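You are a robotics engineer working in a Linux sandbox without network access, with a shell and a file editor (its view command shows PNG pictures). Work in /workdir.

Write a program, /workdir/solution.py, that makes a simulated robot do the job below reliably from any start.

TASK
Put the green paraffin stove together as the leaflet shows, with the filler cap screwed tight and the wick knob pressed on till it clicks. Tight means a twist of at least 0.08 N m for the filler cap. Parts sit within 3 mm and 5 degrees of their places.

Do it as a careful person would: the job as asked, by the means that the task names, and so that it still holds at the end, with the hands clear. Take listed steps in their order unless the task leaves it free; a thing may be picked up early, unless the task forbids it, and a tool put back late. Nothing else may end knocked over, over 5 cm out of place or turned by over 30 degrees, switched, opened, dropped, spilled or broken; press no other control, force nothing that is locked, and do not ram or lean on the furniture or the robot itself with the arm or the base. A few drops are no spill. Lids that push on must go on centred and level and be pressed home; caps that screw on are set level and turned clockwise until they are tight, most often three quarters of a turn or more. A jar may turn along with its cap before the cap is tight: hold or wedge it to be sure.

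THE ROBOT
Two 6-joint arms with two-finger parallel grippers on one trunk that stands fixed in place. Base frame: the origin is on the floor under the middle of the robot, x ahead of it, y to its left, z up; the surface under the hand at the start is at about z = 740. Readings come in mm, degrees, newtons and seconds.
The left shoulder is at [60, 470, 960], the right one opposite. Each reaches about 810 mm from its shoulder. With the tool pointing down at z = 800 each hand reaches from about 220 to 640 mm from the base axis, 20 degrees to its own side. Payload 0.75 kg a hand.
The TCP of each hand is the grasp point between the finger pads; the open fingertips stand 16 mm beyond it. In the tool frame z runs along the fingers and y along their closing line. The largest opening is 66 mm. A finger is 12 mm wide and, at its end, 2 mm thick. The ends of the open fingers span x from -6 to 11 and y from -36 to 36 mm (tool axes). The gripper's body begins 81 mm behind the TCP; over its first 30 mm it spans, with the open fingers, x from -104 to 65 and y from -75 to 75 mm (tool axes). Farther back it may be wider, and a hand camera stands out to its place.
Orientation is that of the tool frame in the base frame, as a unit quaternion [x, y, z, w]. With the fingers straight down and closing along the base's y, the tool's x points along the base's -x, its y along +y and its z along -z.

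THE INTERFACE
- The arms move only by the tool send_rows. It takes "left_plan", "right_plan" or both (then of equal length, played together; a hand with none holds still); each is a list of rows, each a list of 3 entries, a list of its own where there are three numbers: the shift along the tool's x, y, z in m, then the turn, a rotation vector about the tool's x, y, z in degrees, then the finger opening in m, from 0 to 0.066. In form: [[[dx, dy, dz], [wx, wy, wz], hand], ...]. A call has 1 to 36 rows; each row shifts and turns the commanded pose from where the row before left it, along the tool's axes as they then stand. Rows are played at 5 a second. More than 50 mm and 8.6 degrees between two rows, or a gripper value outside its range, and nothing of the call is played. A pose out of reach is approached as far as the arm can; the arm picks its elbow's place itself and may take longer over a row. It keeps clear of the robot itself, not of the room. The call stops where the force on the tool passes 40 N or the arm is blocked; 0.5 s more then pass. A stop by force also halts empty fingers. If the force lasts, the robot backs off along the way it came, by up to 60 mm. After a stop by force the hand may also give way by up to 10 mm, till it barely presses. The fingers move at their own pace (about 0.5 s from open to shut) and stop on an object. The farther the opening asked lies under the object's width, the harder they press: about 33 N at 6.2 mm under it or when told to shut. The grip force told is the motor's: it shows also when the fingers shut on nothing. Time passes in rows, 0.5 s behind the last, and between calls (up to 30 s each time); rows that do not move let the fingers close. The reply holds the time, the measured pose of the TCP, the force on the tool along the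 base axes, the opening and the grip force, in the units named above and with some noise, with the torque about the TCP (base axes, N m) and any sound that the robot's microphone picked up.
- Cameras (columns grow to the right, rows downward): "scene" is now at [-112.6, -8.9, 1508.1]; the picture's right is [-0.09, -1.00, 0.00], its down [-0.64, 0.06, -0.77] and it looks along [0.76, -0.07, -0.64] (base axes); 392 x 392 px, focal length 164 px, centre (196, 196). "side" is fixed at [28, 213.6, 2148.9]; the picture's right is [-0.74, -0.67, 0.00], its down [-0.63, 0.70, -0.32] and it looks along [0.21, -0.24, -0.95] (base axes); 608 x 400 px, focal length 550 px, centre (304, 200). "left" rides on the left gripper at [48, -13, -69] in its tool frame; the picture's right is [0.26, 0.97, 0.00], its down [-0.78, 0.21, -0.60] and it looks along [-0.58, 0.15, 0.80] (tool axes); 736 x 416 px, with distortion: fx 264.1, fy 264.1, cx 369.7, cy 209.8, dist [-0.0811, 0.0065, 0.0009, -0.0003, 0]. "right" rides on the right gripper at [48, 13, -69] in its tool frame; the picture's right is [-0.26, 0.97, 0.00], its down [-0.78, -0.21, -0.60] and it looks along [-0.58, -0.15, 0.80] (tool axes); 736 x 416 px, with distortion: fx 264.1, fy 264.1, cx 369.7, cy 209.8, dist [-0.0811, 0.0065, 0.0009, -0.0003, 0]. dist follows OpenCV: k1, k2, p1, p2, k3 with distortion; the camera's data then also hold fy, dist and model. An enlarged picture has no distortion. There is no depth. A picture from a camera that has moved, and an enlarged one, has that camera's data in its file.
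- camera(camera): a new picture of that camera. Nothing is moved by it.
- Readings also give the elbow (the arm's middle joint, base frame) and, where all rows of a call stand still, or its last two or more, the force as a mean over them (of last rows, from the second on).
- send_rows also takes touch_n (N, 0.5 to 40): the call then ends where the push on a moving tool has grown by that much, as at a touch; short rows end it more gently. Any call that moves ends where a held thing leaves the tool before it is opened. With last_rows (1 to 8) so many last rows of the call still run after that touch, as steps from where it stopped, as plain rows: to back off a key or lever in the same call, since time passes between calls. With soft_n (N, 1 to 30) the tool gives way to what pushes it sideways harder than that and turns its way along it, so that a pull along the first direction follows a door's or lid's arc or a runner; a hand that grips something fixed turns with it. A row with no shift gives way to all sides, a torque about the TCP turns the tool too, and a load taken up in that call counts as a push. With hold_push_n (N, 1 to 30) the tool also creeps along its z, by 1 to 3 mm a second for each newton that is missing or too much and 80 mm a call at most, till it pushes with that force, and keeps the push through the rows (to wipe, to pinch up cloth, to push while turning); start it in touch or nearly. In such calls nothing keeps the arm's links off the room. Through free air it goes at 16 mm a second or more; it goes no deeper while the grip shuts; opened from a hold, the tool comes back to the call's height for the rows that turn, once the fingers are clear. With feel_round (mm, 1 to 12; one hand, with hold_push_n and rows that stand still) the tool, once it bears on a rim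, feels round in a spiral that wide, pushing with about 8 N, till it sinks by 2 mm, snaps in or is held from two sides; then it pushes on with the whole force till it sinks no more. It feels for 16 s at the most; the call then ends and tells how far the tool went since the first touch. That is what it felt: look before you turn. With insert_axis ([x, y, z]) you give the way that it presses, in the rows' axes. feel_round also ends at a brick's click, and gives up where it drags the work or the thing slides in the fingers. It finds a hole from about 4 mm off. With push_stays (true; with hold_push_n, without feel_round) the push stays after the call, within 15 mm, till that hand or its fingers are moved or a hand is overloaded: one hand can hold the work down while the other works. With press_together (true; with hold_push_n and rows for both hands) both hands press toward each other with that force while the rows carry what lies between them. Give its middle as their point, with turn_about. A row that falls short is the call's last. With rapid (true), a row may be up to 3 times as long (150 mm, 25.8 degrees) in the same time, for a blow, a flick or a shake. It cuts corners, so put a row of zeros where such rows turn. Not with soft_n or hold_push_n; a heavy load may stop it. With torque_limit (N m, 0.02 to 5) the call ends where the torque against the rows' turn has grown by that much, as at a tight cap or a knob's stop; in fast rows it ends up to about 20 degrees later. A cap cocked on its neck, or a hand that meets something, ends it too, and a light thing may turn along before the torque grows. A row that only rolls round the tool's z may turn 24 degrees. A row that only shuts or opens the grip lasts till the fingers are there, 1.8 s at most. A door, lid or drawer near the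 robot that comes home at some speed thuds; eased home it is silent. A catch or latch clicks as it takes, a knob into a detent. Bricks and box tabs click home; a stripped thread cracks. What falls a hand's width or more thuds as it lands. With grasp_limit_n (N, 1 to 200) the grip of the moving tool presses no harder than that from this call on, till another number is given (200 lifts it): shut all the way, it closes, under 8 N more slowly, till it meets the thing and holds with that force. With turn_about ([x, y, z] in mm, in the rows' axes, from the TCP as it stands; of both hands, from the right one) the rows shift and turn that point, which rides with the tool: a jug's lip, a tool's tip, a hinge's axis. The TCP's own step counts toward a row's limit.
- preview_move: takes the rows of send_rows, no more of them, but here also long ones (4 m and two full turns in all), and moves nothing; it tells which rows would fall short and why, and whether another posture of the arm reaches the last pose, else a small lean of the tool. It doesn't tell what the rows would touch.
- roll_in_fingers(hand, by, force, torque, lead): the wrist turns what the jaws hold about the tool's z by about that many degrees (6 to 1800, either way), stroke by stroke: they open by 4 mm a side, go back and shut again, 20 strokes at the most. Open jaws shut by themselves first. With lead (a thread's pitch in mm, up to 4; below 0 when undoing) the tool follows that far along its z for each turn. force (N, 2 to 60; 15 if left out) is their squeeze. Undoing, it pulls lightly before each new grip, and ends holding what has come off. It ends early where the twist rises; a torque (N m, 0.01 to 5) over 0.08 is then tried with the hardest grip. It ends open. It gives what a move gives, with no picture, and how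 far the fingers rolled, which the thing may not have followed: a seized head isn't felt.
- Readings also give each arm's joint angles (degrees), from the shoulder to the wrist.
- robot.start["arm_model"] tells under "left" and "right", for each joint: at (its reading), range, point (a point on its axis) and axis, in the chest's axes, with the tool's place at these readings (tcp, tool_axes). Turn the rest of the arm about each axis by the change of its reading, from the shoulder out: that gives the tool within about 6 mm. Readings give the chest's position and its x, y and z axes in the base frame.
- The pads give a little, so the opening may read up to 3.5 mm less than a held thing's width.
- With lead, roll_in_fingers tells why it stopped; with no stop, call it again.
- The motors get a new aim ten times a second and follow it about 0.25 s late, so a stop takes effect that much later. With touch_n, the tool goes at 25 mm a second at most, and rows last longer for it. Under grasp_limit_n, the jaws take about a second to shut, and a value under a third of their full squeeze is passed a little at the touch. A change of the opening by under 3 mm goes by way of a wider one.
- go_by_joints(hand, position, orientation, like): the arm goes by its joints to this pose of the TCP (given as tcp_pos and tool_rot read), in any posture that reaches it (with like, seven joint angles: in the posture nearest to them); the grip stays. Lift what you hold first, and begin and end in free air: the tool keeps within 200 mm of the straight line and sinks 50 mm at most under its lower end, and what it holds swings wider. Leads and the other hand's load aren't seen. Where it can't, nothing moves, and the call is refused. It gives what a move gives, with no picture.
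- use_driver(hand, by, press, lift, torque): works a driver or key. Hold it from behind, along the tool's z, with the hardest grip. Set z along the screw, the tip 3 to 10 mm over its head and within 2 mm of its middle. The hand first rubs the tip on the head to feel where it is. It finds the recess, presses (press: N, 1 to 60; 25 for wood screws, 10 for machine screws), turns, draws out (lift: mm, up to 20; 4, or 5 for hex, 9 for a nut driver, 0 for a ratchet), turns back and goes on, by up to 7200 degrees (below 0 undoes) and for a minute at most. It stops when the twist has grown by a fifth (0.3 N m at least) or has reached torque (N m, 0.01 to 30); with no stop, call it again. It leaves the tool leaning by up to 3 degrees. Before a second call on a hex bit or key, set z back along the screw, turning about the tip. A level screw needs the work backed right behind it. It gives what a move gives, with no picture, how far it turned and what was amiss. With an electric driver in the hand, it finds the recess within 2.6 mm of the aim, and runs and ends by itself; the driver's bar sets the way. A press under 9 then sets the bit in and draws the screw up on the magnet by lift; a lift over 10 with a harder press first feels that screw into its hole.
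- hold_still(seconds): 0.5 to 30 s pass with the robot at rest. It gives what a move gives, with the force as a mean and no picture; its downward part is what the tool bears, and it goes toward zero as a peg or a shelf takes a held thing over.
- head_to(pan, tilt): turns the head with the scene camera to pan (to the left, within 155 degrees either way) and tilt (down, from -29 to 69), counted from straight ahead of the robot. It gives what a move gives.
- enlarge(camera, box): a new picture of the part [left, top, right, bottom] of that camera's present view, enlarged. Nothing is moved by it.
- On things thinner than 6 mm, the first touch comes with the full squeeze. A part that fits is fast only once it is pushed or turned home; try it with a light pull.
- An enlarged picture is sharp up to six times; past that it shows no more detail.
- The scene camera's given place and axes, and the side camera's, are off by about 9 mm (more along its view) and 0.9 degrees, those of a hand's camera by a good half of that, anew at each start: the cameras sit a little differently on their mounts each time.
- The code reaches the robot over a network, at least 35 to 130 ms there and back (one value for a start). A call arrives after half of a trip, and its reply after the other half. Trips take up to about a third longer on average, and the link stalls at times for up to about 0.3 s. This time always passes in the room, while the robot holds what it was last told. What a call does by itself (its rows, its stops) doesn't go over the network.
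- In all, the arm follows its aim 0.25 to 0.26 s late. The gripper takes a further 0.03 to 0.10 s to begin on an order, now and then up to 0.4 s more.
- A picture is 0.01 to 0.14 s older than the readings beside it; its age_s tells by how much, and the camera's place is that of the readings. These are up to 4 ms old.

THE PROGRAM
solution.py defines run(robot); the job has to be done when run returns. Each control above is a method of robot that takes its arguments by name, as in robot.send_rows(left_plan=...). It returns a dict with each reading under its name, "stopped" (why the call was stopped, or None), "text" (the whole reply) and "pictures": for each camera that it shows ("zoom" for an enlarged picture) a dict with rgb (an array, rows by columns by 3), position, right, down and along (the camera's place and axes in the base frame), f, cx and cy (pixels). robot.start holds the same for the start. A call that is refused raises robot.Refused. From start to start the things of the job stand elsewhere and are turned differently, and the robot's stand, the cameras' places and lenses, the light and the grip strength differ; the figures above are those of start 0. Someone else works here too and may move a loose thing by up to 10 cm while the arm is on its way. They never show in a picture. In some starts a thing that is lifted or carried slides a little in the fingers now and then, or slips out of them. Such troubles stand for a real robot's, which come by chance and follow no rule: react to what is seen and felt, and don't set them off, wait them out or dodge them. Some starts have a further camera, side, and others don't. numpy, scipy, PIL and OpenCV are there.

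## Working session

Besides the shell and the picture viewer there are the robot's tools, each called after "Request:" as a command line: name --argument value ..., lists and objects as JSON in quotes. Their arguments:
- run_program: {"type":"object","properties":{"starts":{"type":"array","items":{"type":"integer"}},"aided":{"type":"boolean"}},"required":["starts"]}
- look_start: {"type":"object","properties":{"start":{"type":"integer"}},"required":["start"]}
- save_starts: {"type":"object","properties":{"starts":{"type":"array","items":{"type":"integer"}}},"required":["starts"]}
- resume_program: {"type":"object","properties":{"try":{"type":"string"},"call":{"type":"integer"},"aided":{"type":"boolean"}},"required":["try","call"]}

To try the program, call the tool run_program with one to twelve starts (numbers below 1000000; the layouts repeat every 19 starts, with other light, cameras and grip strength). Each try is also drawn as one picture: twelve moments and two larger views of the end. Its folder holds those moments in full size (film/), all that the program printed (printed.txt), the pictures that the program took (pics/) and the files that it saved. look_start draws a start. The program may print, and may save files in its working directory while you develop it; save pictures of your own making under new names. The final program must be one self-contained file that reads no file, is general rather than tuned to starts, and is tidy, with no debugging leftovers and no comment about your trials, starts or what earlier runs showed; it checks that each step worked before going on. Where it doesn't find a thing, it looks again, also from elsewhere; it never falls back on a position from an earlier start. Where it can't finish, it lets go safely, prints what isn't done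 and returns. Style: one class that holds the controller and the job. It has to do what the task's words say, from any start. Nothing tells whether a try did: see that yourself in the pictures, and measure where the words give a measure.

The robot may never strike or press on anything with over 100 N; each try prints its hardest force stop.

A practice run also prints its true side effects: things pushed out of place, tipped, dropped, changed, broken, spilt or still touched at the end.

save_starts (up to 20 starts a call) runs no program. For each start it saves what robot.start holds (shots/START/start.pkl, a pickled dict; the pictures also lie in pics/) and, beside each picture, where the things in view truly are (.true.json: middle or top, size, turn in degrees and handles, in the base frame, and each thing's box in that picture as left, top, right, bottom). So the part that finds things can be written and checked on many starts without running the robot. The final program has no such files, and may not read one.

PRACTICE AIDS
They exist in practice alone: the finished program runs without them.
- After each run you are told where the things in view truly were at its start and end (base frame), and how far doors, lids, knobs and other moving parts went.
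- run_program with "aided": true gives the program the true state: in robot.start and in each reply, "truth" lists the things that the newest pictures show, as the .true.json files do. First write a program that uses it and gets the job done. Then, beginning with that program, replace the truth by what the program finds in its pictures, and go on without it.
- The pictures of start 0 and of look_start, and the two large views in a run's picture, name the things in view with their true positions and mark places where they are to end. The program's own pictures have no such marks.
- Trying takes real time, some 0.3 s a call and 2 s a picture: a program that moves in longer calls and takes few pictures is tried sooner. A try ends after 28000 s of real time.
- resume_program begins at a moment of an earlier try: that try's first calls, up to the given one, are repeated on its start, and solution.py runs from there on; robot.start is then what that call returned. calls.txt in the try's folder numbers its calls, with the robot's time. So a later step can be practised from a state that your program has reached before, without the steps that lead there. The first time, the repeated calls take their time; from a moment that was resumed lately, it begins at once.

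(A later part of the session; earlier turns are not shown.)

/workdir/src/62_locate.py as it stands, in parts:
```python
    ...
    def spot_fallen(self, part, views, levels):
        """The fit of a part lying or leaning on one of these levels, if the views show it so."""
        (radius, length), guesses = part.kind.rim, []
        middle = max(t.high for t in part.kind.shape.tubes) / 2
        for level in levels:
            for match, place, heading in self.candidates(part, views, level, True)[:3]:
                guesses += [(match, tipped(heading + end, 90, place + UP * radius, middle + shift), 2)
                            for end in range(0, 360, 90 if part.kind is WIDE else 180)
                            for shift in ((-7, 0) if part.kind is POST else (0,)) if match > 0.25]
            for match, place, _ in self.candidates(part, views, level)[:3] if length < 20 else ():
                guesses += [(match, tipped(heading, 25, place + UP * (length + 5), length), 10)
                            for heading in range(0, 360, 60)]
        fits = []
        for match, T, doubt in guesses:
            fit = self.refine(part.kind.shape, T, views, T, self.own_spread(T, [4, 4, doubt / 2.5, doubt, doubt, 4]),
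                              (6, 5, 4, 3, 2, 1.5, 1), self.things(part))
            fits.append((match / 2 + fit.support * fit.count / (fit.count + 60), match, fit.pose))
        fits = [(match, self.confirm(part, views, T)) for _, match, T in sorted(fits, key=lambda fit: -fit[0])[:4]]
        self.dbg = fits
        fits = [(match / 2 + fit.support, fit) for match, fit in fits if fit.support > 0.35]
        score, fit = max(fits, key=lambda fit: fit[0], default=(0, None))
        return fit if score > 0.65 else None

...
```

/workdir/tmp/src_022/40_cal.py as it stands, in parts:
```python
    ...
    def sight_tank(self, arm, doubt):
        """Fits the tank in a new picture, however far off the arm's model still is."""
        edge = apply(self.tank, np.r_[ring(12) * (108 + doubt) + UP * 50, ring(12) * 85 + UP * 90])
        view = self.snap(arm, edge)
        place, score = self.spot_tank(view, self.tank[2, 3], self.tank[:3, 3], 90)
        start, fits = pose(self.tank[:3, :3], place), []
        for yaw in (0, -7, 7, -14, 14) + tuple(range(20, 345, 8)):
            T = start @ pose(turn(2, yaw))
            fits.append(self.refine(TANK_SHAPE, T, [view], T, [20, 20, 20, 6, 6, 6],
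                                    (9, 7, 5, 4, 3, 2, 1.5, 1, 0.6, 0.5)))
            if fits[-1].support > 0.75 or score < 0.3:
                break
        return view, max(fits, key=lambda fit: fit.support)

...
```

```bash
cd /workdir && cat src/70_handle.py src/80_job.py src/90_run.py
```

```text
    # -------------------------------------------------------------- picking up

    def opening_at(self, kind, T, columns):
        """The opening that leaves most room, to the part and to its neighbours, at this pose."""
        def room(gap):
            return min(gap / 2, self.room(apply(T, self.finger_points(kind.width + gap)), columns))
        return kind.width + max(np.linspace(kind.gap, min(kind.gap, NARROW_GAP), 5), key=room)

    def top_of(self, part):
        return self.columns([(part.kind.shape, part.pose)])[:, 4].max()

    def resight(self, arm, part, spread, reach):
        """Measures a part afresh, from where the hand is."""
        view = self.close_up(arm, part, 6 + reach)
        fit = self.measure(part, view, part.pose, spread, reach)
        if fit.support < 0.55:
            fit = max([fit] + self.search(part, view, SHIFTS @ part.pose, spread),
                      key=lambda other: other.support - 0.1 * (other is not fit))
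        if fit.support < 0.4 or fit.count < 25:
            self.lose(part)
            raise Trouble("the %s is no longer where it was seen" % part.kind.name)
        part.pose = fit.pose

    def seize(self, part, way):
        """Comes down on a part, looking again on the way, and shuts the fingers on it."""
        arm, kind = way.arm, part.kind
        hold, columns = self.grasp(way.hold, way.heading, way.lean), self.obstacles()
        T = part.pose @ hold
        over, slanted = self.top_of(part) + 8 - apply(T, PAD)[2], tilt(T) < 173
        start = self.reach(arm, T @ pose(p=(0, 0, -20 * slanted)))
        for rise in over + (15 if slanted else 35) + np.arange(0, 100, 15):
            hover = self.raised(arm, start, rise)[-1]
            if self.clearance(arm, self.tool(arm, hover), columns) > 15:
                break
        self.travel(arm, hover)
        doubt = 0.6 if tilt(part.pose) < 1.5 else 2
        self.resight(arm, part, [3, 3, 2 * doubt, doubt, doubt, 3], 4)
        T = part.pose @ hold
        self.set_fingers(arm, self.opening_at(kind, T, self.obstacles(part)))
        self.glide(arm, lifted(T, over + 4), 20)
        self.settle(arm, lifted(T, over), within=1.5, heights=(-4, 6))
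        self.glide(arm, lifted(T, 4), 7)
        self.resight(arm, part, [1.2, 1.2, 1, 0.4, 0.4, 1], 2)
        self.settle(arm, part.pose @ hold)
        if np.abs(self.miss(arm, part.pose @ hold)).max() > 5:
            raise Trouble("the fingers don't get to the %s" % kind.name)
        arm.grip = inverse(self.tool(arm)) @ part.pose
        arm.grip[1, 3] -= apply(arm.grip, turn(2, way.heading) @ way.hold)[1]
        self.set_fingers(arm, 0, grasp_limit_n=200)
        arm.held, arm.match, part.in_holder, self.clicked = part, 0.9, False, False
        self.check_width(arm)

    def pick(self, part, way):
        self.failed_grasps.append(part.pose @ self.grasp(way.hold, way.heading, way.lean))
        self.seize(part, way)
        self.glide(way.arm, lifted(self.tool(way.arm), self.way_out(part, part.pose)), 9)
        self.check_grip(way.arm)
        self.failed_grasps.pop()

    def grips(self, arm):
        """Whether the fingers stand as far apart as the held part is wide."""
        return -5 < self.reply[arm.name + "_gripper_width"] - arm.held.kind.width < 3 \
            and self.reply[arm.name + "_gripper_width"] > 1.2

    def check_width(self, arm):
        if not self.grips(arm):
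            raise Trouble("the %s isn't in the fingers" % arm.held.kind.name)

    def measure_held(self, part, view, grip, expected):
        """Fits a held part; if it matches worse than expected, also as if it had slid."""
        spread = [1, 1, 1.5, 2, 2, 1]
        first = self.measure(part, view, view.tool @ grip, spread, 3)
        if first.support > expected - 0.06:
            return first
        return max([first] + self.search(part, view, view.tool @ SLIDES @ grip, spread),
                   key=lambda fit: fit.support * fit.count / (fit.count + 10) - 0.03 * (fit is not first)
                   - 0.01 * min(np.linalg.norm((fit.pose - first.pose)[:3, 3]), 11))

    def check_grip(self, arm):
        """Measures how the held part lies in the fingers."""
        self.check_width(arm)
        view = self.close_up(arm, arm.held, 12)
        fit = self.measure_held(arm.held, view, arm.grip, arm.match)
        if fit.support < 0.35:
            raise Trouble("the %s isn't to be seen in the fingers" % arm.held.kind.name)
        arm.grip, arm.match = inverse(view.tool) @ fit.pose, max(fit.support, 0.6)

    # ------------------------------------------------------------ putting down

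    def move_tank(self, T):
        """Notes a new pose of the tank, and of what is fitted to it."""
        for part in self.parts:
            if part.seated and part.pose is not None:
                part.pose = T @ inverse(self.tank) @ part.pose
        self.tank = T

    def see_tank(self, arm):
        """The tank's pose as this hand sees it from here, or as last seen if it is hidden."""
        view = self.snap(arm, apply(self.tank, np.r_[ring(12) * 108 + UP * 52, ring(12) * 85 + UP * 90]))
        screens = self.things(TANK_SHAPE)
        fit = self.refine(TANK_SHAPE, self.tank, [view], self.tank, [1.5, 1.5, 0.8, 0.2, 0.2, 1.2],
                          (4, 3, 2, 1.2, 0.7, 0.5), screens)
        if fit.count < 60:
            return self.tank
        if fit.support < 0.5:
            starts = [self.tank @ pose(turn(2, yaw)) for yaw in range(-24, 25, 6)]
            found = max((self.refine(TANK_SHAPE, T, [view], T, [8, 8, 0.8, 0.2, 0.2, 4],
                                     (9, 6, 4, 3, 2, 1.2, 0.7, 0.5), screens) for T in starts),
                        key=lambda fit: fit.support)
            if found.support < 0.6:
                return self.tank
            self.move_tank(found.pose)
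            return found.pose
        x, y, _, _, _, yaw = difference(self.tank, fit.pose)
        self.move_tank(self.tank @ pose(turn(2, yaw), (x / 2, y / 2, 0)))
        return fit.pose

    def best_spin(self, arm, place):
        """The turn about its axis at which the held part is best put in a place; None if there is none."""
        part, best = arm.held, (np.inf, None)
        rise, columns = self.way_out(part, place), self.obstacles(part)
        for spin in (pose(turn(2, a)) for a in range(0, 360, 120 if part.kind is SUPPORT else 6)):
            T = place @ spin @ inverse(arm.grip)
            cost = self.strain(arm, part.kind, T, rise, columns, 3)
            if cost < np.inf and part.kind is CAP:
                cost += arm.side * self.reach(arm, T)[5] / 10
            if cost < best[0]:
                best = (cost, spin)
        return best[1]

    def carry(self, arm, place):
        """Brings the held part over a place; returns its turn about its axis there."""
        spin = self.best_spin(arm, place)
        if spin is None:
            raise Trouble("the %s can't be set down as it is held" % arm.held.kind.name)
        over = self.reach(arm, lifted(place @ spin @ inverse(arm.grip), self.way_out(arm.held, place)))
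        self.travel(arm, self.raised(arm, over, 10)[-1])
        self.check_grip(arm)
        return spin

    def sink(self, arm, T, push=2.5):
        """Lowers the tool to T and a little against it, or against what stops it before."""
        start, last = self.tool(arm), self.joints(arm)
        height = above = first = self.miss(arm, T, arm.grip[:3, 3])[1]
        while height > -push and above - height < push + 1:
            height = max(height - 4.5, -push)
            goal = self.reach(arm, lifted(start, height - first))
            self.turn_joints(arm, goal - last, 2)
            last, above = goal, self.miss(arm, T, arm.grip[:3, 3])[1]

    def bear_down(self, arm, force):
        """Adds so much to the held part's push straight down, by bending the soft joints."""
        J = self.jacobian(arm, self.joints(arm), arm.grip[:3, 3])
        self.turn_joints(arm, np.degrees(-force * J[2]) / 1000 / JOINT_STIFFNESS, 3)

    def descend(self, arm, T, until, stride):
        """Steps down towards T, keeping over it, till so far above it; False if something stops that."""
        foot = arm.grip[:3, 3]
        above, descent, owed = self.miss(arm, T, foot)[1], stride, 0.0
        for _ in range(14):
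            if above < until or owed > 5 + stride:
                break
            self.step_to(arm, lifted(T, above - stride), foot, sparing=descent > 0.4 * stride)
            descent = above - self.miss(arm, T, foot)[1]
            above, owed = above - descent, max(owed + stride - max(descent, 0), 0)
        return above < until

    def enter(self, arm, T):
        """Eases the held part into the mouth of its guide, a post well down it; False if it is stopped."""
        kind = arm.held.kind
        self.settle(arm, lifted(T, kind.entry + 2.2), arm.grip[:3, 3], 0.4, (-1.6, 1.2))
        return self.descend(arm, T, kind.entry - 2, 1.8) and (kind is not POST or self.descend(arm, T, 4, 3.2))

    def drive_home(self, arm, place):
        """Pushes the held part down its guide, the knob till it clicks; False if it sticks."""
        knob, height, stalls = arm.held.kind is KNOB, np.inf, 0
        self.sink(arm, place @ inverse(arm.grip))
        while not (knob and self.clicked):
            self.check_grip(arm)
            before, height = height, (self.place_of(arm.held) - place)[2, 3]
            stalls += before - height < (0.7 if knob else 3)
            if stalls == (5 if knob else 2) or height < 2.6 and not knob:
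                return height < (1.2 if knob else 2.6)
            self.bear_down(arm, 3.5)
        return True

    def see_seat(self, arm, seat):
        """Where the held part is to go, by a new picture."""
        place = self.see_tank(arm) @ seat
        if arm.held.kind is SPREADER:
            sleeve = next(part for part in self.parts if part.kind is NARROW)
            fit = self.measure(sleeve, self.close_up(arm, sleeve), sleeve.pose, [1.2, 1.2, 0.8, 0.3, 0.3, 1], 2)
            if fit.support > 0.4:
                place[:2, 3] = apply(fit.pose, UP * NARROW.rim[1])[:2]
        return place

    def insert(self, arm, seat):
        """Lowers the held part onto a seat of the tank, trying a little aside if it won't go in."""
        entry, arm.held.goal = arm.held.kind.entry, seat
        seat = seat @ self.carry(arm, self.tank @ seat)
        T = self.see_seat(arm, seat) @ inverse(arm.grip)
        if self.miss(arm, T)[1] > entry + 35:
            self.glide(arm, lifted(T, entry + 14), 14, arm.grip[:3, 3])
            self.check_grip(arm)
            T = self.see_seat(arm, seat) @ inverse(arm.grip)
        for shift in np.r_[np.zeros((2, 3)), 0.9 * ring(4), 1.8 * ring(4, 45)]:
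            T = pose(p=shift) @ T
            self.glide(arm, lifted(T, entry + 8), 14, arm.grip[:3, 3])
            self.step_to(arm, lifted(T, entry + 4), arm.grip[:3, 3])
            if self.enter(arm, T) and self.drive_home(arm, T @ arm.grip):
                return
            self.relax(arm)
            self.glide(arm, lifted(self.tool(arm), entry + 10 - self.miss(arm, T, arm.grip[:3, 3])[1]), 9)
            self.check_grip(arm)
            T = self.see_seat(arm, seat) @ inverse(arm.grip)
        raise Trouble("the %s won't go in" % arm.held.kind.name)

    def set_down(self, arm, spot):
        T = spot @ self.carry(arm, spot) @ inverse(arm.grip)
        self.glide(arm, lifted(T, 8), 14, arm.grip[:3, 3])
        self.step_to(arm, lifted(T, 3), arm.grip[:3, 3])
        self.sink(arm, T)
        self.let_go(arm)

    def relax(self, arm):
        """Takes the push off the joints, so that the hand stays put when it opens."""
        q = self.joints(arm)
        forward, width = self.lags(arm, q)
        arm.slack = np.full(6, 0.5)
        self.play(arm, [q - forward - width / 2], rest=0)

    def release(self, arm):
        part, T = arm.held, self.tool(arm)
        part.pose = T @ arm.grip
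        self.relax(arm)
        self.set_fingers(arm, self.opening_at(part.kind, T, self.obstacles(part)))
        arm.held = None

    def let_go(self, arm):
        """Opens the fingers and lifts them off the part."""
        part, T = arm.held, self.tool(arm)
        self.release(arm)
        self.glide(arm, lifted(T, self.top_of(part) + 10 - apply(T, PAD)[2]), 8)
        self.follow(arm, self.raised(arm, self.joints(arm), 30)[1:])
        self.set_fingers(arm, FULL_OPENING)

    # ---------------------------------------------------------- screwing the cap on

    def roll_room(self, arm, direction):
        """How far the hand can roll clockwise (1) or back (-1)."""
        return JOINT_HIGH[5] - 3 - direction * arm.side * self.joints(arm)[5]

    def roll(self, arm, angle, pace, **options):
        """Rolls the hand clockwise; returns the twist against that, in N m."""
        self.turn_joints(arm, np.r_[np.zeros(5), arm.side * angle], int(abs(angle) / pace) + 1, **options)
        return self.reply[arm.name + "_ft_torque"][2]

    def twist(self, arm):
        """The twist that the cap resists with, over a few slow degrees."""
        return np.mean([self.roll(arm, 1, 0.6) for _ in range(5)][1:]) - ROLL_FRICTION

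    def stroke(self, arm):
        """Turns the held cap as far as the wrist goes; True if it got tight on the way."""
        for _ in range(12):
            if self.roll_room(arm, 1) < 8 or not self.grips(arm):
                break
            try:
                resists, trials = self.roll(arm, min(self.roll_room(arm, 1), 56), 8.1, torque_limit=0.1) > 0.09, 3
            except Trouble:
                resists, trials = True, 1
            if resists and all(self.grips(arm) and self.roll_room(arm, 1) > -4 and self.twist(arm) > CAP_TWIST
                               for _ in range(trials)):
                return True
        return False

    def on_neck(self, cap):
        """The cap's pose on its thread, as near as may be to where it is thought to be."""
        height = np.clip((self.place_of(cap) - self.tank)[2, 3], CAP_HOME, CAP.seat)
        return self.tank @ pose(p=(*NECK, height))

    def centre_on(self, arm, cap, within, heights):
        """Sets the open hand upright around the cap."""
        R, axis = self.tool(arm)[:3, :3], UP * (PAD[2] + CAP.holds[0][2])
        R = swing(R[:, 2], -UP) @ R
        self.settle(arm, pose(R, cap.pose[:3, 3] - R @ axis), axis, within, heights)

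    def regrip(self, arm):
        """Opens, rolls back, and takes the cap anew on the hand's own axis."""
        cap = arm.held
        self.release(arm)
        cap.pose = self.on_neck(cap)
        self.centre_on(arm, cap, 5, (-2, 5))
        self.roll(arm, -self.roll_room(arm, -1), 22)
        self.resight(arm, cap, [2.5, 2.5, 3, 0.5, 0.5, 1], 4)
        self.centre_on(arm, cap, 1, (-1, 1.5))
        arm.grip, arm.held = inverse(self.tool(arm)) @ cap.pose, cap

    def screw_on(self, arm):
        """Turns the held cap clockwise till it is tight and all the way down."""
        cap = arm.held
        for _ in range(8):
            askew = np.hypot(*arm.grip[:2, 3]) > 2 or angle_between(arm.grip[:3, 2], -UP) > 3
            if askew or self.roll_room(arm, 1) < 60 or not self.grips(arm):
                self.regrip(arm)
            self.set_fingers(arm, 0, grasp_limit_n=CAP_GRIP)
            self.bear_down(arm, 3)
            if self.stroke(arm):
                arm.grip = inverse(self.tool(arm)) @ self.on_neck(cap)
                self.check_grip(arm)
                if apply(inverse(self.tank), self.place_of(cap)[:3, 3])[2] < CAP_HOME + 2.2:
                    return
                self.roll(arm, -self.roll_room(arm, -1), 10)
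        raise Trouble("the filler cap doesn't screw down")

    # --------------------------------------------------------------------- the job

    def fetch(self, kind, seat):
        """Takes a part of this kind in the hand that can seat it, by way of the board if need be."""
        for _ in range(4):
            plan = min((self.plan(part, self.tank @ seat) for part in self.parts
                        if part.kind is kind and not part.seated), key=lambda plan: plan.cost)
            if plan.way is None:
                break
            self.pick(plan.part, plan.way)
            if plan.spot is None:
                return
            self.set_down(plan.way.arm, plan.spot)
            plan.part.relays += 1
        raise Trouble("no arm can take the %s to its place" % kind.name)

    def on_thread(self, part):
        """Whether this is the cap, on its neck and too low to be lifted off."""
        x, y, z = apply(inverse(self.tank), self.place_of(part)[:3, 3])
        return part.kind is CAP and np.hypot(x - NECK[0], y - NECK[1]) < 6 and 55 < z < CAP.seat - 1

    def inspect(self, arm, part, seat):
        """Checks in new pictures that a part which was let go sits in its place."""
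        self.resight(arm, part, [3, 3, 3, 2, 2, 3], 4)
        place, middle = self.see_tank(arm) @ seat, UP * part.kind.rim[1] / 2
        if (np.linalg.norm(apply(part.pose, middle) - apply(place, middle)) > 2.7
                or angle_between(part.pose[:3, 2], place[:3, 2]) > 3.5):
            raise Trouble("the %s doesn't sit right" % part.kind.name)

    def fit(self, kind, seat):
        """One try at a step of the leaflet, from whatever state the last one left."""
        cap = self.parts[0]
        if kind is CAP and self.on_thread(cap):
            ways = self.options(cap, cap.pose, 20).values()
            if not ways:
                raise Trouble("no arm can get at the filler cap on its neck")
            self.seize(cap, min(ways, key=lambda way: (way.lean, way.cost)))
        else:
            if self.active.held is None:
                self.fetch(kind, seat)
            self.insert(self.active, seat)
        arm, part = self.active, self.active.held
        if kind is CAP:
            self.screw_on(arm)
        part.seated = kind in FASTENED
        self.let_go(arm)
        if kind not in FASTENED:
            self.inspect(arm, part, seat)
        part.seated = True

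    def back_off(self, keep):
        """After a mishap: frees the hand upward; a part still in it is kept or stood on the board."""
        arm, part = self.active, self.active.held
        self.anchor(arm)
        if part is not None and not self.grips(arm):
            self.lose(part)
            arm.held = None
        elif part is not None and (part.seated or self.on_thread(part) or part.kind is KNOB and self.clicked):
            part.seated |= part.kind is KNOB
            self.release(arm)
        if arm.held is None:
            self.set_fingers(arm, max(arm.opening, self.reply[arm.name + "_gripper_width"] + 8))
        self.glide(arm, self.tool(arm, self.raised(arm, self.joints(arm), 40)[-1]), 10)
        if arm.held is not None and not keep:
            self.put_aside(arm)

    def put_aside(self, arm):
        for place in self.relay_places(arm.held):
            if self.best_spin(arm, place) is not None:
                return self.set_down(arm, place)
        raise Trouble("there is no place to leave the %s" % arm.held.kind.name)

    def mount(self, step):
        """Does a step of the leaflet, recovering from mishaps; False if it can't be done."""
        kind, at = STEPS[step]
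        for attempt in range(8):
            try:
                if not self.find_parts():
                    break
                self.fit(kind, pose(p=(*at, kind.seat)))
            except (Trouble, self.robot.Refused) as trouble:
                print("%s: %s" % (kind.name, trouble))
                self.recover(keep=attempt % 2 == 0)
            if sum(part.seated for part in self.parts) > step:
                return True
        if self.active.held is not None:
            self.recover(keep=False)
        return False

    def recover(self, keep):
        for _ in range(3):
            try:
                return self.back_off(keep)
            except (Trouble, self.robot.Refused) as trouble:
                print("backing off: %s" % trouble)

    def assemble(self):
        done = 0
        try:
            for arm in self.arms:
                self.anchor(arm)
                self.follow(arm, self.sweep(arm, [self.joints(arm), PARKED]))
            self.find_tank()
            self.calibrate()
            while done < len(STEPS) and self.mount(done):
                done += 1
            self.travel(self.active, PARKED)
        except (Trouble, self.robot.Refused) as trouble:
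            print(trouble)
        if done < len(STEPS):
            print("Not fitted: " + ", ".join(kind.name for kind, _ in STEPS[done:]))
        else:
            print("The stove is assembled.")


def run(robot):
    StoveAssembler(robot).assemble()
```

```bash
cd /workdir && cat dev/mk.sh dev/e7.py dev/dev_tail.py tmp/presets.py; ls runs tmp dev
```

```text
#!/bin/bash
cd /workdir; cat src/[0-8]*.py dev/dev_tail.py "$@" > solution.py; python3 -c "import ast;ast.parse(open('solution.py').read())"
def run(robot):
    key=np.array([v for a in('left','right') for v in robot.start['pictures'][a]['position']])
    n=next((n for n,p in PRESETS.items() if np.abs(key-p['key']).max()<0.5),None)
    s=DevBase(robot); s.log('preset',n)
    try:
        if n is None: s.setup()
        else: s.preset(PRESETS[n])
        s.drawing=1; s.verbose=1
        for step in range(10):
            if not s.mount(step): print('FAILED',step); break
        s.travel(s.active,PARKED)
    except Exception: print(traceback.format_exc()[-700:]); s.log(traceback.format_exc())
    s.dump()

# ---- development aids
import pickle, time, traceback, base64, os
np.set_printoptions(precision=2, suppress=True, linewidth=170)
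KINDS=dict(CAP=CAP,KNOB=KNOB,NARROW=NARROW,WIDE=WIDE,SPREADER=SPREADER,SHIELD=SHIELD,POST=POST,SUPPORT=SUPPORT)
TRUE={'filler cap':CAP,'wick knob':KNOB,'narrow burner sleeve':NARROW,'wide burner sleeve':WIDE,'flame spreader':SPREADER,'heat shield':SHIELD,'stove post':POST,'pot support':SUPPORT}
class Counted:
    def __init__(s,robot,n=0): s.r=robot; s.calls=n; s.start=dict(robot.start); s.Refused=robot.Refused
    def __getattr__(s,k):
        def f(**a):
            r=getattr(s.r,k)(**a); s.calls+=1
            extra=[l for l in r['text'].split('\n') if l.strip() and not l.startswith(('left','right','time_s','chest','head pan','stops so far'))]
            if r.get('heard') and k!='send_rows' and hasattr(s,'logf'): print('[%d] SAID'%s.calls,k,'heard',r['heard'],file=s.logf,flush=True)
            if extra and k not in('enlarge','camera','head_to','go_by_joints') and hasattr(s,'logf'): print('[%d] SAID'%s.calls,k,[l[:130] for l in extra],file=s.logf,flush=True)
            return r
        return f
class DevBase(StoveAssembler):
    def __init__(s, robot, state=None):
        s.views=[]; s.k=0; s.step=-1; s.inner=0; s.drawing=0; s.verbose=0; s.truth=robot.start.get('truth'); s.trace=[]; s.logf=open('log.txt','w'); print('wall',time.strftime('%X'),file=s.logf); s.t0=time.time(); s.marks={}
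        robot=Counted(robot,CALL if state else 0); robot.logf=s.logf
        if state:
            robot.start=dict(robot.hold_still(seconds=0.5),arm_model=state['arm_model'],pictures=state['pictures'])
        super().__init__(robot)
        if state: s.restore(state)
    def log(s,*a):
        print('[%d %.0f]'%(s.robot.calls,s.reply['time_s']),*a,file=s.logf,flush=True)
    KEYS=('tank','board','model','rough_tank','holders','clicked')
    def state(s):
        st={k:v for k,v in s.__dict__.items() if k in s.KEYS}
        st['arms']=[{k:v for k,v in a.__dict__.items() if k not in('lens','held')} for a in s.arms]
        st['held']=[None if a.held is None else [p is a.held for p in s.parts].index(True) for a in s.arms]
        st['parts']=[{k:v for k,v in p.__dict__.items() if k!='kind'} for p in s.parts]
        st['active']=None if s.active is None else int(s.active is s.arms[1])
        st['arm_model']=s.robot.start['arm_model']
        st['pictures']={k:dict(v,rgb=np.zeros(v['rgb'].shape[:2]+(0,),'u1')) for k,v in s.robot.start['pictures'].items()}
        return st
    def restore(s,st):
        for k in s.KEYS:
            if k in st: setattr(s,k,st[k])
        if s.board is None: s.board=s.tank
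        for p,d in zip(s.parts,st['parts']): p.__dict__.update(d)
        for a,d,h in zip(s.arms,st['arms'],st['held']): a.__dict__.update(d); a.held=None if h is None else s.parts[h]
        s.active=None if st['active'] is None else s.arms[st['active']]
    def mark(s,name):
        while name in s.marks: name+='x'
        s.marks[name]=(s.robot.calls,pickle.loads(pickle.dumps(s.state()))); pickle.dump(s.marks,open('marks.pkl','wb')); s.log('MARK',name,'real %.0f'%(time.time()-s.t0))
    def snap(s, arm, points=None):
        v=super().snap(arm, points); v.n=s.robot.calls; v.raw=np.clip(v.image+.5,0,255).astype('u1'); s.views.append(dict(image=v.raw,f=v.f,centre=v.centre,pose=v.pose,tool=v.tool,q=v.q,arm=arm.name,opening=v.opening,n=v.n,tag=None,fits=[])); v.rec=s.views[-1]; return v
    def play(s,arm,commands,rest=1,**o):
        try: super().play(arm,commands,rest,**o)
        finally:
            R=s.reply; s.trace.append(dict(n=s.robot.calls,t=R['time_s'],arm=arm.name,cmd=arm.command,q=s.joints(arm),tool=s.tool(arm),F=R[arm.name+'_force'],M=R[arm.name+'_ft_torque'],w=R[arm.name+'_gripper_width'],g=R[arm.name+'_grasp_force'],rows=len(commands)))
    def step_to(s,arm,T,point=PAD,*a,**k):
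        super().step_to(arm,T,point,*a,**k); t=s.trace[-1]; t['goal']=T; t['point']=point; t['miss']=apply(s.tool(arm),point)-apply(T,point)
        if s.verbose: s.log('  step miss',t['miss'],'lag',t['q']-t['cmd'])
    def sink(s,arm,T,*a,**k):
        foot=arm.grip[:3,3]; m0=apply(s.tool(arm),foot)-apply(T,foot); super().sink(arm,T,*a,**k)
        s.log('SINK from',m0,'to',apply(s.tool(arm),foot)-apply(T,foot),'F',s.reply[arm.name+'_force'])
    def quiet(s,f,*a):
        s.inner+=1
        try: return f(*a)
        finally: s.inner-=1
    def measure(s,part,v,prior,spread,reach=3.0):
        fit=s.quiet(super().measure,part,v,prior,spread,reach); return s.draw(fit,part.kind.shape,v,prior,spread,reach,s.things(part))
    def measure_held(s,part,v,grip,expected):
        fit=s.quiet(super().measure_held,part,v,grip,expected); return s.draw(fit,part.kind.shape,v,v.tool@grip,'held',expected,s.things(part))
    def refine(s,shape,T,v,prior,spread,reaches,screens=()):
        fit=super().refine(shape,T,v,prior,spread,reaches,screens)
        return s.draw(fit,shape,v[0],prior,spread,reaches,screens)
    def search(s,*a): return s.quiet(super().search,*a)
    def confirm(s,*a): return s.quiet(super().confirm,*a)
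    def draw(s,fit,shape,v,prior,spread,reaches,screens):
        if s.drawing and not s.inner:
            name=next((k for k,x in KINDS.items() if x.shape is shape),'TANK' if shape is TANK_SHAPE else 'other')
            pv=pose(p=shape.pivot); d=difference(prior@pv,fit.pose@pv)
            s.log('held' if isinstance(spread,str) else 'fit',name,'pic',v.n,'sup %.2f/%d'%(fit.support,fit.count),'d',d.round(1),'tilt %.1f'%angle_between(fit.pose[:3,2],UP))
            v.rec['fits'].append(dict(name=name,prior=prior,pose=fit.pose,spread=spread,reaches=reaches,screens=[(next((k for k,x in KINDS.items() if x.shape is sh),'TANK'),S) for sh,S in screens]))
            im=v.raw.copy(); p,_=s.outline(shape,fit.pose,v,screens)
            for u in s.pixels(v,p,fit.pose): cv2.circle(im,tuple(int(x*16) for x in u),16,(255,0,255),-1,cv2.LINE_AA,4)
            cv2.putText(im,'%d %s %.2f'%(v.n,name,fit.support),(4,30),0,0.6,(255,255,0)); cv2.imwrite('o%04d_%s.jpg'%(v.n,name),im[...,::-1])
        return fit
    def dump(s):
        keep=[dict(v,image=cv2.imencode('.png',v['image'])[1]) for v in s.views if v['tag'] or v['fits']]
        pickle.dump(dict(views=keep,tank=s.tank,board=s.board,model=getattr(s,'model',None),mounts={a.name:a.mount for a in s.arms},trace=s.trace,truth=s.truth),open('dump.pkl','wb'))
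    def calibrate(s):
        super().calibrate(); s.log('cal',s.tank[:3,3],np.linalg.norm(s.misfits(s.model),axis=1).round(1)); s.log(s.model[4:].reshape(2,18).round(1)); s.mark('cal')
    def setup(s):
        for a in s.arms:
            s.anchor(a); s.follow(a,s.sweep(a,[s.joints(a),PARKED]))
        s.find_tank(); s.calibrate()
    def pick(s,part,way):
        s.log('PICK',part.kind.name,way.arm.name,way.hold,way.lean,way.heading,'at',part.pose[:3,3],'tilt %.0f cost %.0f'%(tilt(part.pose),way.cost)); super().pick(part,way); a=way.arm
        s.log('picked width',s.reply[a.name+'_gripper_width'],s.reply[a.name+'_grasp_force'],'grip',a.grip[:3,3]); s.mark('held%d'%s.step)
    def set_down(s,arm,spot): s.log('RELAY',spot[:3,3],spot[:3,2]); super().set_down(arm,spot)
    def view_field(s,*a):
        v=super().view_field(*a); v.rec['tag']=('survey',); return v
    def locate(s,part,views,thorough):
        s.dbg=[]; s.quiet(super().locate,part,views,thorough); s.log('LOCATE',part.kind.name,thorough,len(views),*((None,) if part.pose is None else (part.pose[:3,3],part.pose[:3,2])),' '.join('%.2f+%.2f'%(m,f.support) for m,f in s.dbg))
    def find_parts(s):
        first='survey' not in s.marks and s.step<=0; r=super().find_parts()
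        if first: s.mark('survey')
        return r
    def bear_down(s,arm,force):
        super().bear_down(arm,force); s.log('  bear',force,'foot',apply(inverse(s.tank)@s.tool(arm),arm.grip[:3,3]),'F',s.reply[arm.name+'_force'])
    def preset(s,st):
        for a in s.arms:
            s.anchor(a); s.follow(a,s.sweep(a,[s.joints(a),PARKED]))
        s.rough_tank,s.model=st['rough_tank'],st['model']; s.set_model(s.model); s.active=s.arms[1]
        for p,d in zip(s.parts,st['parts']): p.pose=d['pose']
        s.holders=[p.pose for p in s.parts if p.kind is POST and p.pose is not None]
    def enter(s,arm,T):
        r=super().enter(arm,T); s.log('ENTER',r,apply(s.tool(arm),arm.grip[:3,3])-apply(T,arm.grip[:3,3]),'tilt %.1f'%angle_between((s.tool(arm)@arm.grip)[:3,2],UP)); return r
    def drive_home(s,arm,place):
        r=super().drive_home(arm,place); s.log('HOME',r,'clicked',s.clicked,s.place_of(arm.held)[:3,3]-place[:3,3]); return r
    def roll(s,arm,angle,pace,**o):
        r=super().roll(arm,angle,pace,**o); s.log('  roll %.0f'%angle,'q6 %.1f'%s.joints(arm)[5],'Mz',r,'w',s.reply[arm.name+'_gripper_width'],'z %.1f'%apply(inverse(s.tank)@s.tool(arm),arm.grip[:3,3])[2]); return r
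    def stroke(s,arm):
        r=super().stroke(arm); s.log('STROKE',r); return r
    def inspect(s,arm,part,seat):
        try: super().inspect(arm,part,seat)
        finally:
            if part.pose is not None: s.log('INSPECT',part.kind.name,(inverse(s.tank@seat)@part.pose)[:3,3],'tilt %.1f'%angle_between(part.pose[:3,2],UP))
    def mount(s,step):
        s.step=step; s.mark('part%d'%step); r=super().mount(step); s.log('MOUNTED',step,r); return r
    def fit(s,kind,seat):
        try: super().fit(kind,seat)
        except Trouble as t: s.log('TROUBLE',t); raise
    def back_off(s,*a):
        try: super().back_off(*a)
        except Trouble as t: s.log('TROUBLE in back_off',t); raise
import zlib
PRESETS=pickle.loads(zlib.decompress(base64.b64decode(b'eJzVWXk4lN37t5OtZCmpLJWEZDcy5jxZshVGvbRby9gZIyGyhOolZFpoUVFJQoRCc4aiyJJdRfayE0pk+c5Meb+vvH2vfr9rfl3f3/njeS7385n7fO773OeczzkCWc7vlmKgNX+ilBEz5RHB7HTYh/IScvVycfeRs7R1wx+Wc/FyJjhY4/HWPsQINk9ba2drPDGWGMFKw1DedgQf98NUC9MRFPH0qXCiGdVbBCOaaGxsbDhHabSHEQOBaKPNQetvDx4hhlFwOFYclzZHfByl+ez+u6minNJORf/ddITazD3/bqL5ynAg/2g6E/MNRSBGcOLdvOxxlgRrVycijjmC2xJ/2NbN1ZOA97IlUDjj2CLYXe2+BRdLNGIIJWoz2hC/hcBoxGLEEkbEcSwMDMe9OKzT2oHfEjkCGP6pBfoiCw0/4rA/fP8BFxj+k+//xlGCtYlgdXGzO+xMxK3DbaDGgts4H4kU5Y/Np7UQRgaGxvtBKravhBEH/zomh2OzkCE1A7essBX+IaDMHX67CkqH15ctE/oAPfrWjL/60AN4+g8GJp1/BARdfR++QrMjNsc+p273YSB/GWlXCq5gQPYZ3HjFES5GlhW+7Dx0cRx0L+WoUE9eimwXaldmcnoG5WJupExJv4BioyJTM/dfgturA+ovpOaCB0N37EUzq2HbBiMncdmPIFJgz+bVOTjAxSQ0OfyuF4qeUDtM+OAITEufLIkc6gczBvV3ppc9BAJRkUEvRepguMveyXYHbrJngZz/MOyAax+6qOQZT4HBqgvoU+zPoGnvIw33VkHk2ODn5zuuMpCXeJR15liUgodqbqpmPa3ww7V4ac/Ueth+ZVJgz9xjuOHuxOxcSzWQxa2LsZ8dgQehmY3O4yKoJ6RJjOsuAryPcZH5JW7fE+1ujSd4Eg8SpfyJESzubp6H/yHp38pnM6U48Bboy1ZFebDE/gtRtHYYzg9bLltDxLbGo8h3O5jHzX//msxaM3LFivyzQe/rHW1hP/5rxeHpT8Rp/CeS0lhHl6i3D+DnOXcProF/kzzA7FRy3TMQ+W4H87gFJKddfg/JNe+XDxaPD0PO0mH95y9TFpL8GoR8t4N53Px3VoupzUs7rX9Cgs4kz6R/ukieHQZrW07LcLXGLBzucE/kux3M4xaQTHT9PSSNe7eoDZfUQoY/dPh53YYWktzoh3y3g79w39u3mrQj/xaS+7u2ENdfHoY+u5LtudieLRzuziDkux3M4xaQnLb+PSTZDwgoSd6OQc//aEEmJwjfOxmBC3HfSa52+y8gaX/s/wHJRr//DpJJQ8kVPuF9gH+G72RPV/vCmuQPRL7bwTxu/nuwzMyFcHHvn5D4H5I87GVEVW04Jqm/CSbuBepIidZQi5TW6+hFSgvtuQhVil8kq1B/ySqc+M8SRAexxODzQwp+xKHJP0sN7fWLYgmn8M8y6fI3mdRTPvf1g5IykiD91Ds/eRSyDCyVE/xUA2ODy66hg1/C9eUvWQ9drwGoVt0BJZ4iYNJ3VcUqpxXslbAqIYe8hi3Fu0ounSwDxhHmy/SFZmHbGwLvpprl5NJEkX7/8BHoZOI4d0hiBIwkcvoyne+AM9jNtrd03wDNUuxoO4wFEcnKzhBAaLE1hP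zx4wTo6z7QOLGdstKpcU1OXbgB9i33b3PobYamiVX64ag/INMqiVDFhAm4pmHtAQ2/SqAoLSjpn30TlC//qrWedSnCe8c7d051DrDphrWw6C8je3hWBKSNM5ExBdzp2oxM5NGBh6H12FUIqrTCQorxFXAK40IsYkvhXUNn6W1abWCDAGNE82QuOMvZKba1fwJyGCjvJjo/ha4b7hibuycDJi3peFGBOogktw8mvfeFtBSjaALp59PpMqUWZJwfUipjGNwkKfDzJQ6RGmTd7nWqzZEuP1JNiUd5IJsCQkanbgxh3N5mzVJxe8MyhHHVfFA9l4mgSySQGeRvvt+ImsNMEfuvW1XzgcjLoTRc/ITmZbQ/HeY8jeRO+49Upzv9UEosW8dIeVM7p9SPyUGh2blPr1YeQ1JMH9sdUhvDsCq60IIJ1lXK5wds8Kn/3Gu3UG+yw/3bycgxOXB3UsU0CMMGuNOYaP4kFUMEDtGLpO7WvEezFKd65eozwjys8GCvmIqkgBm4feYs27aXXkjK4KrOS26sgCWh9hS181V9T0xflulCtorMIT17Z6Sxs1R3iYAZbKjl2C3zUhegA9y0qP4K/BQ6gumxelJJPiX30YbngU24lkIVD0wWybMezpjBcHQacotreyH3rRxMcyp5wGBx0xQVF0jKqciIEgMC9zYicl6eCKPEXq6WzBnStkyByZtRYnDs5YmvVNzIc+7YCT86kTTa3zxNdRoXHh8UlVGPqb6fkz9iuhqsYk/LYsgPQr40pM6QKutJ+h5Vg1ScdHSVkTOvAjjDdZPR39aG/BF3LOK16WoYo3Yry5VXAZ4PSO+j4jYv81AyDaATyQxZVDV1eEJYn8Eyc1ZQ8f6+lp4tFoh7GW/gUQlCrn6+fCBBiRXKXlcYpnZu/PmpRb6cPDxhEb2WFYUnMyqIsJjZYmFsjLMTk5w8iGbeUUj1V3kx70AbvUjy3DQiUzvvvP64o9vvA4nLyGSqpw/A2vMxKRXCfoi7rtbn5IYPmMHma61UHN9s+cYnUBUoXV9RuSfSi8y/VlSqqQ8AXfWjhXVQFVbPfE2g4jYy6B9UodfEgZk276iRDyT7XXqzdpxk5S5i0M6MhSQrEGm2lYBo8WdV21/4jMnDSl2bouDcH0sF8ETZgBh0tSlrrBfZIUgHpjNjgXJtfdPKKBtoyvLs+CQFh448W7CKXiQzMzP7ZyhOs++gWs29+klIaTx6xXILuH3lsN/Hu96IM39egfy5AQyHXONraoZssk76eD1Age1+EQ6Of3qR7cTY6vmWW4DrdSnaJQ9QcJf9zWKqv1caD6t16UXSNvakXqIhCbZW1U3jSyi6XYfJFm2wEt6ZImWV7gpE1idsi/QoGQZF2fkFVNyZMVdc0tpdwAy3lhHT6oA47dqwBS29C54M/BAhJ80BWAQloqkjc5553emCX61JijbiXqSNpl0WSRxhjUWmgzGL7pdGCItuoSQ9yD/qrITfo43IAT+k4Ecc6icpoos2cmSjCKNv8ij2qOU9g30KZGbkfLR6TC0EI6mCBoE5UAut+0h44h14MpjcmTM9DLvmRFfOWhOBJ7eremX+K1ikrRMTu30c+LHnStcunwHTR3Y++uTNg+i2nGq3fM9PNmruSHGZnoIGrttr/jTGgjLl8AdJOwthn0LTVQ2JerAj5aGUbPAz2L6FW7K5LB+IBW3ia4h6CxpjWJO2uJbD89GsnfcS42Dg+x7jet8rYNI30tFZHg/S3TfrfKhqB49mC84tv3UDMIwdJPi31gG80Lple4OvwzfIgW7+c1/hIbYuNukpHvKkyYGwIj8OJJ01LtdU/jM8g5gPiwYsI5vvbGCNGS8HDPJTj0PY64Dt1rGSqs4i0PRkqOfmn9kwQmeaVHbqLZQVr9KaSSsH6eUvzvFWpYATYtZfSjpJ8JXC6gl2PTvwK/LoW7q1AyvrVs1QZ/RkgW2a54ZZksxccc3yTaugnZceIxvPccR574XZ8fWzmHPkdJr4cEVU3PUsx0jcyjFOG17akBWnQkZFNq0CWSez9IMPjWGENqNp/p6aKjeepcNCP89TWO82bddsiWuMIo12kcQ8KkccZdbAow0i/dUWfohm7lSA7UQX5lrFXpoE6C/vTNtsLQDGD+fdXdfhRm57+uXiQZk1YJnKkVLEWgDaVvLQtnaumzmDEifox7NHB6FtiDtUDSzHwnngKU6/3pTuLTCvhkD4QllJE7c93Lc1ngc8KhO4R8U5+ebKYc21gHGZjq+9OA7Z8byo5nLXFjD3fPq2q7kW3CPFeYWKK79odzeJDivpPM87DAq6VL8BpTEfj4bOkCbPnLMZwBrB7dU23hqigYh4AjNnIXEak6RiUEpdJOVedPgLJmBhwOgVbaT9CHIi7JOlrJkR2Ev8I2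P6Gha4ZXfyUnHmLMu4fOg47uJpljQxy2Ll24nq6yZFyO51jo2Wg8KfX4gJHyIgq0It9mvVdWOGiNkTVNx1f/TSc7OScNg7J0WseQeiv7V8XWK0HHj/RUTGf1YSSKqu76XisFxL/MXoOO7smRWZtM2EQ75Z+awg0DGeKVRQNoNxQzdrtcSDkHMuhy4zEgTh9lnuFmr/Z3yqePrY1UCq8tGQV6a2ZGEJhWxTZTPwTlHqgg2bGjwd5R1L9VfDO+7HF0w/nmyqobR5zOG7adCpr5rEmCjb4M7NBrolUK0vu72R8OTGL9j6aozgqFUxFVd60+RuRwIGHNF5H/hmO55cMdqvlc3NBrVSka72BAwUudPzjIozi0zklqVjPg2njjVT/TqSK3la8C9IDEt9duxpVIMhZmsHIksDkBp2gfHsSyUY14trrlJx5mr+BJNObXh4UsI0QxlPbtQpuGzZqAbe66dp7+zUBla3L/pQcfaCwk0IHXmKK2vS1hE975V7Hi3NJcX/4WxlTxAHWfsvFZF2+yHrujTxTEI5mFVq9eVU3JQBy+eiK2gwfGy9sBQGT169QtHZmSAOpWcZFSh2OJCy/AUVl+x0RZie61Lvucg7aMreacP4MVyHcQB2WeJrMiv3Q01XvtdGpsHIGX+zrbqMA6DjXlKHNgWX1e46a8dmCHN4JKNGygjILLyqmNi4B/iIh5IUOc3gBKMzdprC82NoVk59yK+LJ/a/iyeaLKr2WKSBtu9fZDq1+GKJ22ORnpK3Jv+ouvR+j3gSC/ohBT/iDv8kRfQRTx5/iaf4bMcwzh51cn4tpkLiJh8iVYXu3fiwAyRJ5WU/n2kBX4T0A2s/zsH+7j/dPH3igYTOziWyIoVQJjNDlEmXH5HLHNmXIPMVTLusuL8t9wPMvlMZfKOGi3zwhKMrrk4AsQ1ULd2P4yHvvhibLEZR2d7mFejjqBJY/vVLd+oKT/i2gY1LQ/8ZYF7Sn7ViOwuyM+6KeNdINVjVovV1FUctVFIztNJ3vwYlfdSP+0kEg31qhrvX1ZFB0VnVMI6QBNA80ezAgm6DE/Khpsu0BoFW+KaDUQz5wExTr5qpdwqUWplzBTgJIVuOKw3GXPwE9TcqamuQhBC34I2kimUdUG9gmHd4NBkwlN7eJQPyQPhpvS2DaAg1e53bS81YyKxK4hn7X9RAVePQDzuTi4FMZBB/BbYMFB75aCYkpr1QPBl7/u+elEJf8vdCp8l4v8Vinw2/6FL1U/Siqo7GLzIh2EU3qBHRv+cG9fh/LvRA9//TQr/+V6F3GGqp3figiVgc8OSUcpBGKm4NTgzLDUGbNW/cXjxoA1dtTqIKxDoAfj2BdSi3DqT7qVbkMr+BlyqTKjOCOMl1DCTHw2+fA9laySi5hw+Ab1AYzv7wR8Aud+fx6tNtoFtS+fg0ryhiGM9vGXg0E56a3qJgcSATzNbnKZ3wyYHSYP1eLG82ROFfH+2QHAfE9yHWIQ4f4Ll92RmbZR+Byj+QthmjPLhO0KnN4I4dtMiVZ2rtboLayoPPUS01INdbcpo5qA3KxzdcjMayIaSoiabprYxksmGwCESNQsEU8+WKMlyIo5tat09hPzB/etqfo7AD7NMx6GhLLAbP6lI4hqKeQw2i+pFYnhLwtPwt63liEtg4pn9pFD8OdT8bnzm0ogcoXi8eVmy9AMc82ia3d9wCqJhHGu17DvzaJeqvFYzu5TiaqGhSf9bc7PKepLfvWoAAnhnKu8bp9l8JQSpVDBpOO73HyL42oYl49vUGz83j1sLPzOq3UT7OiHCnmTXAMwPMWeYJk7i1YK/MJG1TPeXAHGpyjA6bYOa3TXD9ylia39i9hZtYngySqnxTZMYfi8GyNDN0YRcBKXaRPpn7cBATUcxI4xk1QsoLLRSFtV2+bLiU/Ui7KW8/U54YmDa0Sz5SKApGjmXQROdVhntn19OR51P7lAKq+OOUOWlCEpwiCbp0pQhMYUFtjxgxOi4EyZo+3Tl3ZRLz1eVxDbX/Cv3INKZ3WwH+042oshY8YjtcclJ0CguvSh0PPtuyFdruz42i+hs8JL7upTf9eJrZOtPytCXBZPbtIw6oZ625/8Q1ETBSdynqQI034snM07QnjwPE/ulKwzUpry6XIorAF84t+imNAcilWNxa6WsiMHaseWMAUQQkX+Km3cuiU4rEuOjIU9XXjnYo5L9bLfdoghkOB0y6kpL5QMca7dubPhIQ5E4K+9YpZuCjOEG7Sj3NsXRHuqwiTPG0KIfyxmQPk2fDHMl8sDrbGZsnqwgwYutoOBmMzrozdOQZ5/DAk+r3obEZy/jAAMb3jOipuHQ9MOkTkqeYH4yU7+rfkz4xROrgbl9JHc9E8+f5pXzmQLu9IKwpUw/p1rik7p6uBx07Zl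7V8ZnD5uNpEdRruOLU4zY9PvTjydkqXko7RCWG11XmdZE4Qm/1aCRoQuMHh9Kn1xxDlu/R8Gep6MKMGB2l5d33YtmtJ/f4QT/pZfHxSG3yxpVpuagETaDCqHeaM5Ufnk269ZwWdwW72Qo6zqOTuyJoh3FhNY63aPEGEhC4n+SPkof6mv5jhmf8kLXBuyafFDZgxlQFrlFx+G65fUZl2mCJu+CSegttspQO7qkbSh408+oqGpdpw3c+SZFU3K29sbWb6Mgz22nLJ9q/lZhS81OP9pKI+tYN97WkIco15uAJ5hPIqYxnypvtezFHtW1p8wPRCt2R2SEBk4rzi7C62uQ05/6mAi1p8LjU0uVqhwSY7r5Ni3vkUtWOVjrWZ+uw0QadmmaogrZ4Z3JuAK5hMbFxVBMHjtf3iITFBCEd6koGO84NAAGWP7O2UXDFR6D4Ul5LeEj12dVTc0HIfuWbt+0yD4CTn3d2nxXTh/tyPqlSDxFh+u+Lhbx++RDhJfcvGFzLMw==')))
dev:
base.py
cal1.py
cal2.py
chk_fall.py
chk_find.py
chk_slide.py
dev_tail.py
e1.py
e2.py
e3.py
e4.py
e5.py
e6.py
e7.py
e8.py
e9.py
f1.py
f2.py
fitlib.py
fr1.py
kin.py
ld.py
lg.sh
m1.py
m2.py
m3.py
mk.sh
mock.py
mock_fall.py
mont.py
mv.py
plot.py
pre.py
res.py
st.py
t1.py
tank1.py
tank2.py
tank3.py
tankfit.py

runs:
002_start3
003_start3
004_start3
005_start0
005_start1
005_start12
006_start3
007_start3
008_start3
009_start0
009_start3
009_start9
010_start3
011_start3
012_start3
013_start3
014_start3
015_start0
015_start1
015_start2
015_start4
015_start5
015_start6
016_start0
016_start12
016_start7
016_start9
017_start0
017_start12
017_start3
017_start9
018_start0
018_start12
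018_start7
018_start9
019_start21
019_start24
019_start29
019_start35
019_start37
020_start0
020_start12
020_start3
020_start9
021_start0
021_start12
021_start18
021_start3
021_start5
021_start6
021_start9
022_start42
022_start43
022_start44
022_start45
022_start48
022_start51
022_start52
022_start56

tmp:
62_old.py
a.png
b.png
b.py
c.png
cal1.pkl
l1.py
l2.py
m1.pkl
m1.txt
m2.txt
m6.py
o1.txt
o2.txt
presets.py
src_017
src_018
src_019
src_021
src_022
state.py
t.py
t1.pkl
t2.pkl
t3.pkl
u.py
v1.py
v2.py
v3.py
```

```bash
cd /workdir && python3 - <<'E'
import re
p='src/40_cal.py'; s=open(p).read()
s=s.replace("for yaw in (0, -7, 7, -14, 14) + tuple(range(20, 345, 8)):","for yaw in sorted(range(-49, 50, 7), key=abs):")
open(p,'w').write(s.rstrip('\n')+'\n')
p='src/62_locate.py'; s=open(p).read()
s=s.replace("        self.dbg = fits\n","")
open(p,'w').write(s)
p='src/15_shapes.py'; s=open(p).read()
open(p,'w').write('\n\n'+s.lstrip('\n').rstrip('\n')+'\n\n\n')
p='src/10_const.py'; s=open(p).read()
open(p,'w').write(s.rstrip('\n')+'\n')
p='src/30_see.py'; s=open(p).read()
open(p,'w').write('\n'+s.lstrip('\n').rstrip('\n')+'\n')
p='src/40_cal.py'; s=open(p).read()
open(p,'w').write('\n'+s.lstrip('\n').rstrip('\n')+'\n')
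E
cat src/*.py > tmp/final.py; awk 'length>120{print FILENAME": "FNR": "length}' tmp/final.py; python3 -m pyflakes tmp/final.py 2>&1 | head; grep -n -B2 -A2 '^class\|# ------' tmp/final.py | head -150; wc tmp/final.py
```

```text
tmp/final.py: 976: 123
python3.13: No module named pyflakes
130-
131-
132:class Trouble(Exception):
133-    """A step that can't be done or didn't work."""
134-
--
217-
218-
219:class StoveAssembler:
220-    def __init__(self, robot):
221-        self.robot = robot
--
228-                             seated=False, relays=0) for kind, _ in STEPS]
229-
230:    # ------------------------------------------------------------------ kinematics
231-
232-    def make_arm(self, name, side):
--
295-        return q if np.all(q > JOINT_LOW + margin) and np.all(q < JOINT_HIGH - margin) else None
296-
297:    # ---------------------------------------------------------------------- motion
298-
299-    def listen(self, reply):
--
431-            self.step_to(arm, pose(from_rotvec(w * s) @ A[:3, :3], A[:3, 3] + shift * s), point, stride / 2.5)
432-
433:    # -------------------------------------------------------------------- pictures
434-
435-    def snap(self, arm, points=None):
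--
481-        return values.reshape(u.shape[:-1] + image.shape[2:])
482-
483:    # ---------------------------------------------------------- outlines and fitting
484-
485-    @staticmethod
--
606-        return fit
607-
608:    # ----------------------------------------------------------------- calibration
609-
610-    def ortho(self, view, image, height, corner, shape, step):
--
740-        self.set_model(x)
741-
742:    # ---------------------------------------------------------------- keeping clear
743-
744-    def things(self, without=None):
--
862-        self.active = arm
863-
864:    # ------------------------------------------------------------- choosing a grasp
865-
866-    @staticmethod
--
977-        return np.r_[columns[near, 4] - place[2, 3], 0].max() + 14
978-
979:    # ------------------------------------------------------------ finding the parts
980-
981-    def look_at(self, target, size, earlier=(), without=None):
--
1223-        part.pose = None
1224-
1225:    # -------------------------------------------------------------- picking up
1226-
1227-    def opening_at(self, kind, T, columns):
--
1310-        arm.grip, arm.match = inverse(view.tool) @ fit.pose, max(fit.support, 0.6)
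1311-
1312:    # ------------------------------------------------------------ putting down
1313-
1314-    def move_tank(self, T):
--
1469-        self.set_fingers(arm, FULL_OPENING)
1470-
1471:    # ---------------------------------------------------------- screwing the cap on
1472-
1473-    def roll_room(self, arm, direction):
--
1537-        raise Trouble("the filler cap doesn't screw down")
1538-
1539:    # --------------------------------------------------------------------- the job
1540-
1541-    def fetch(self, kind, seat):
 1655 10901 87497 tmp/final.py
```

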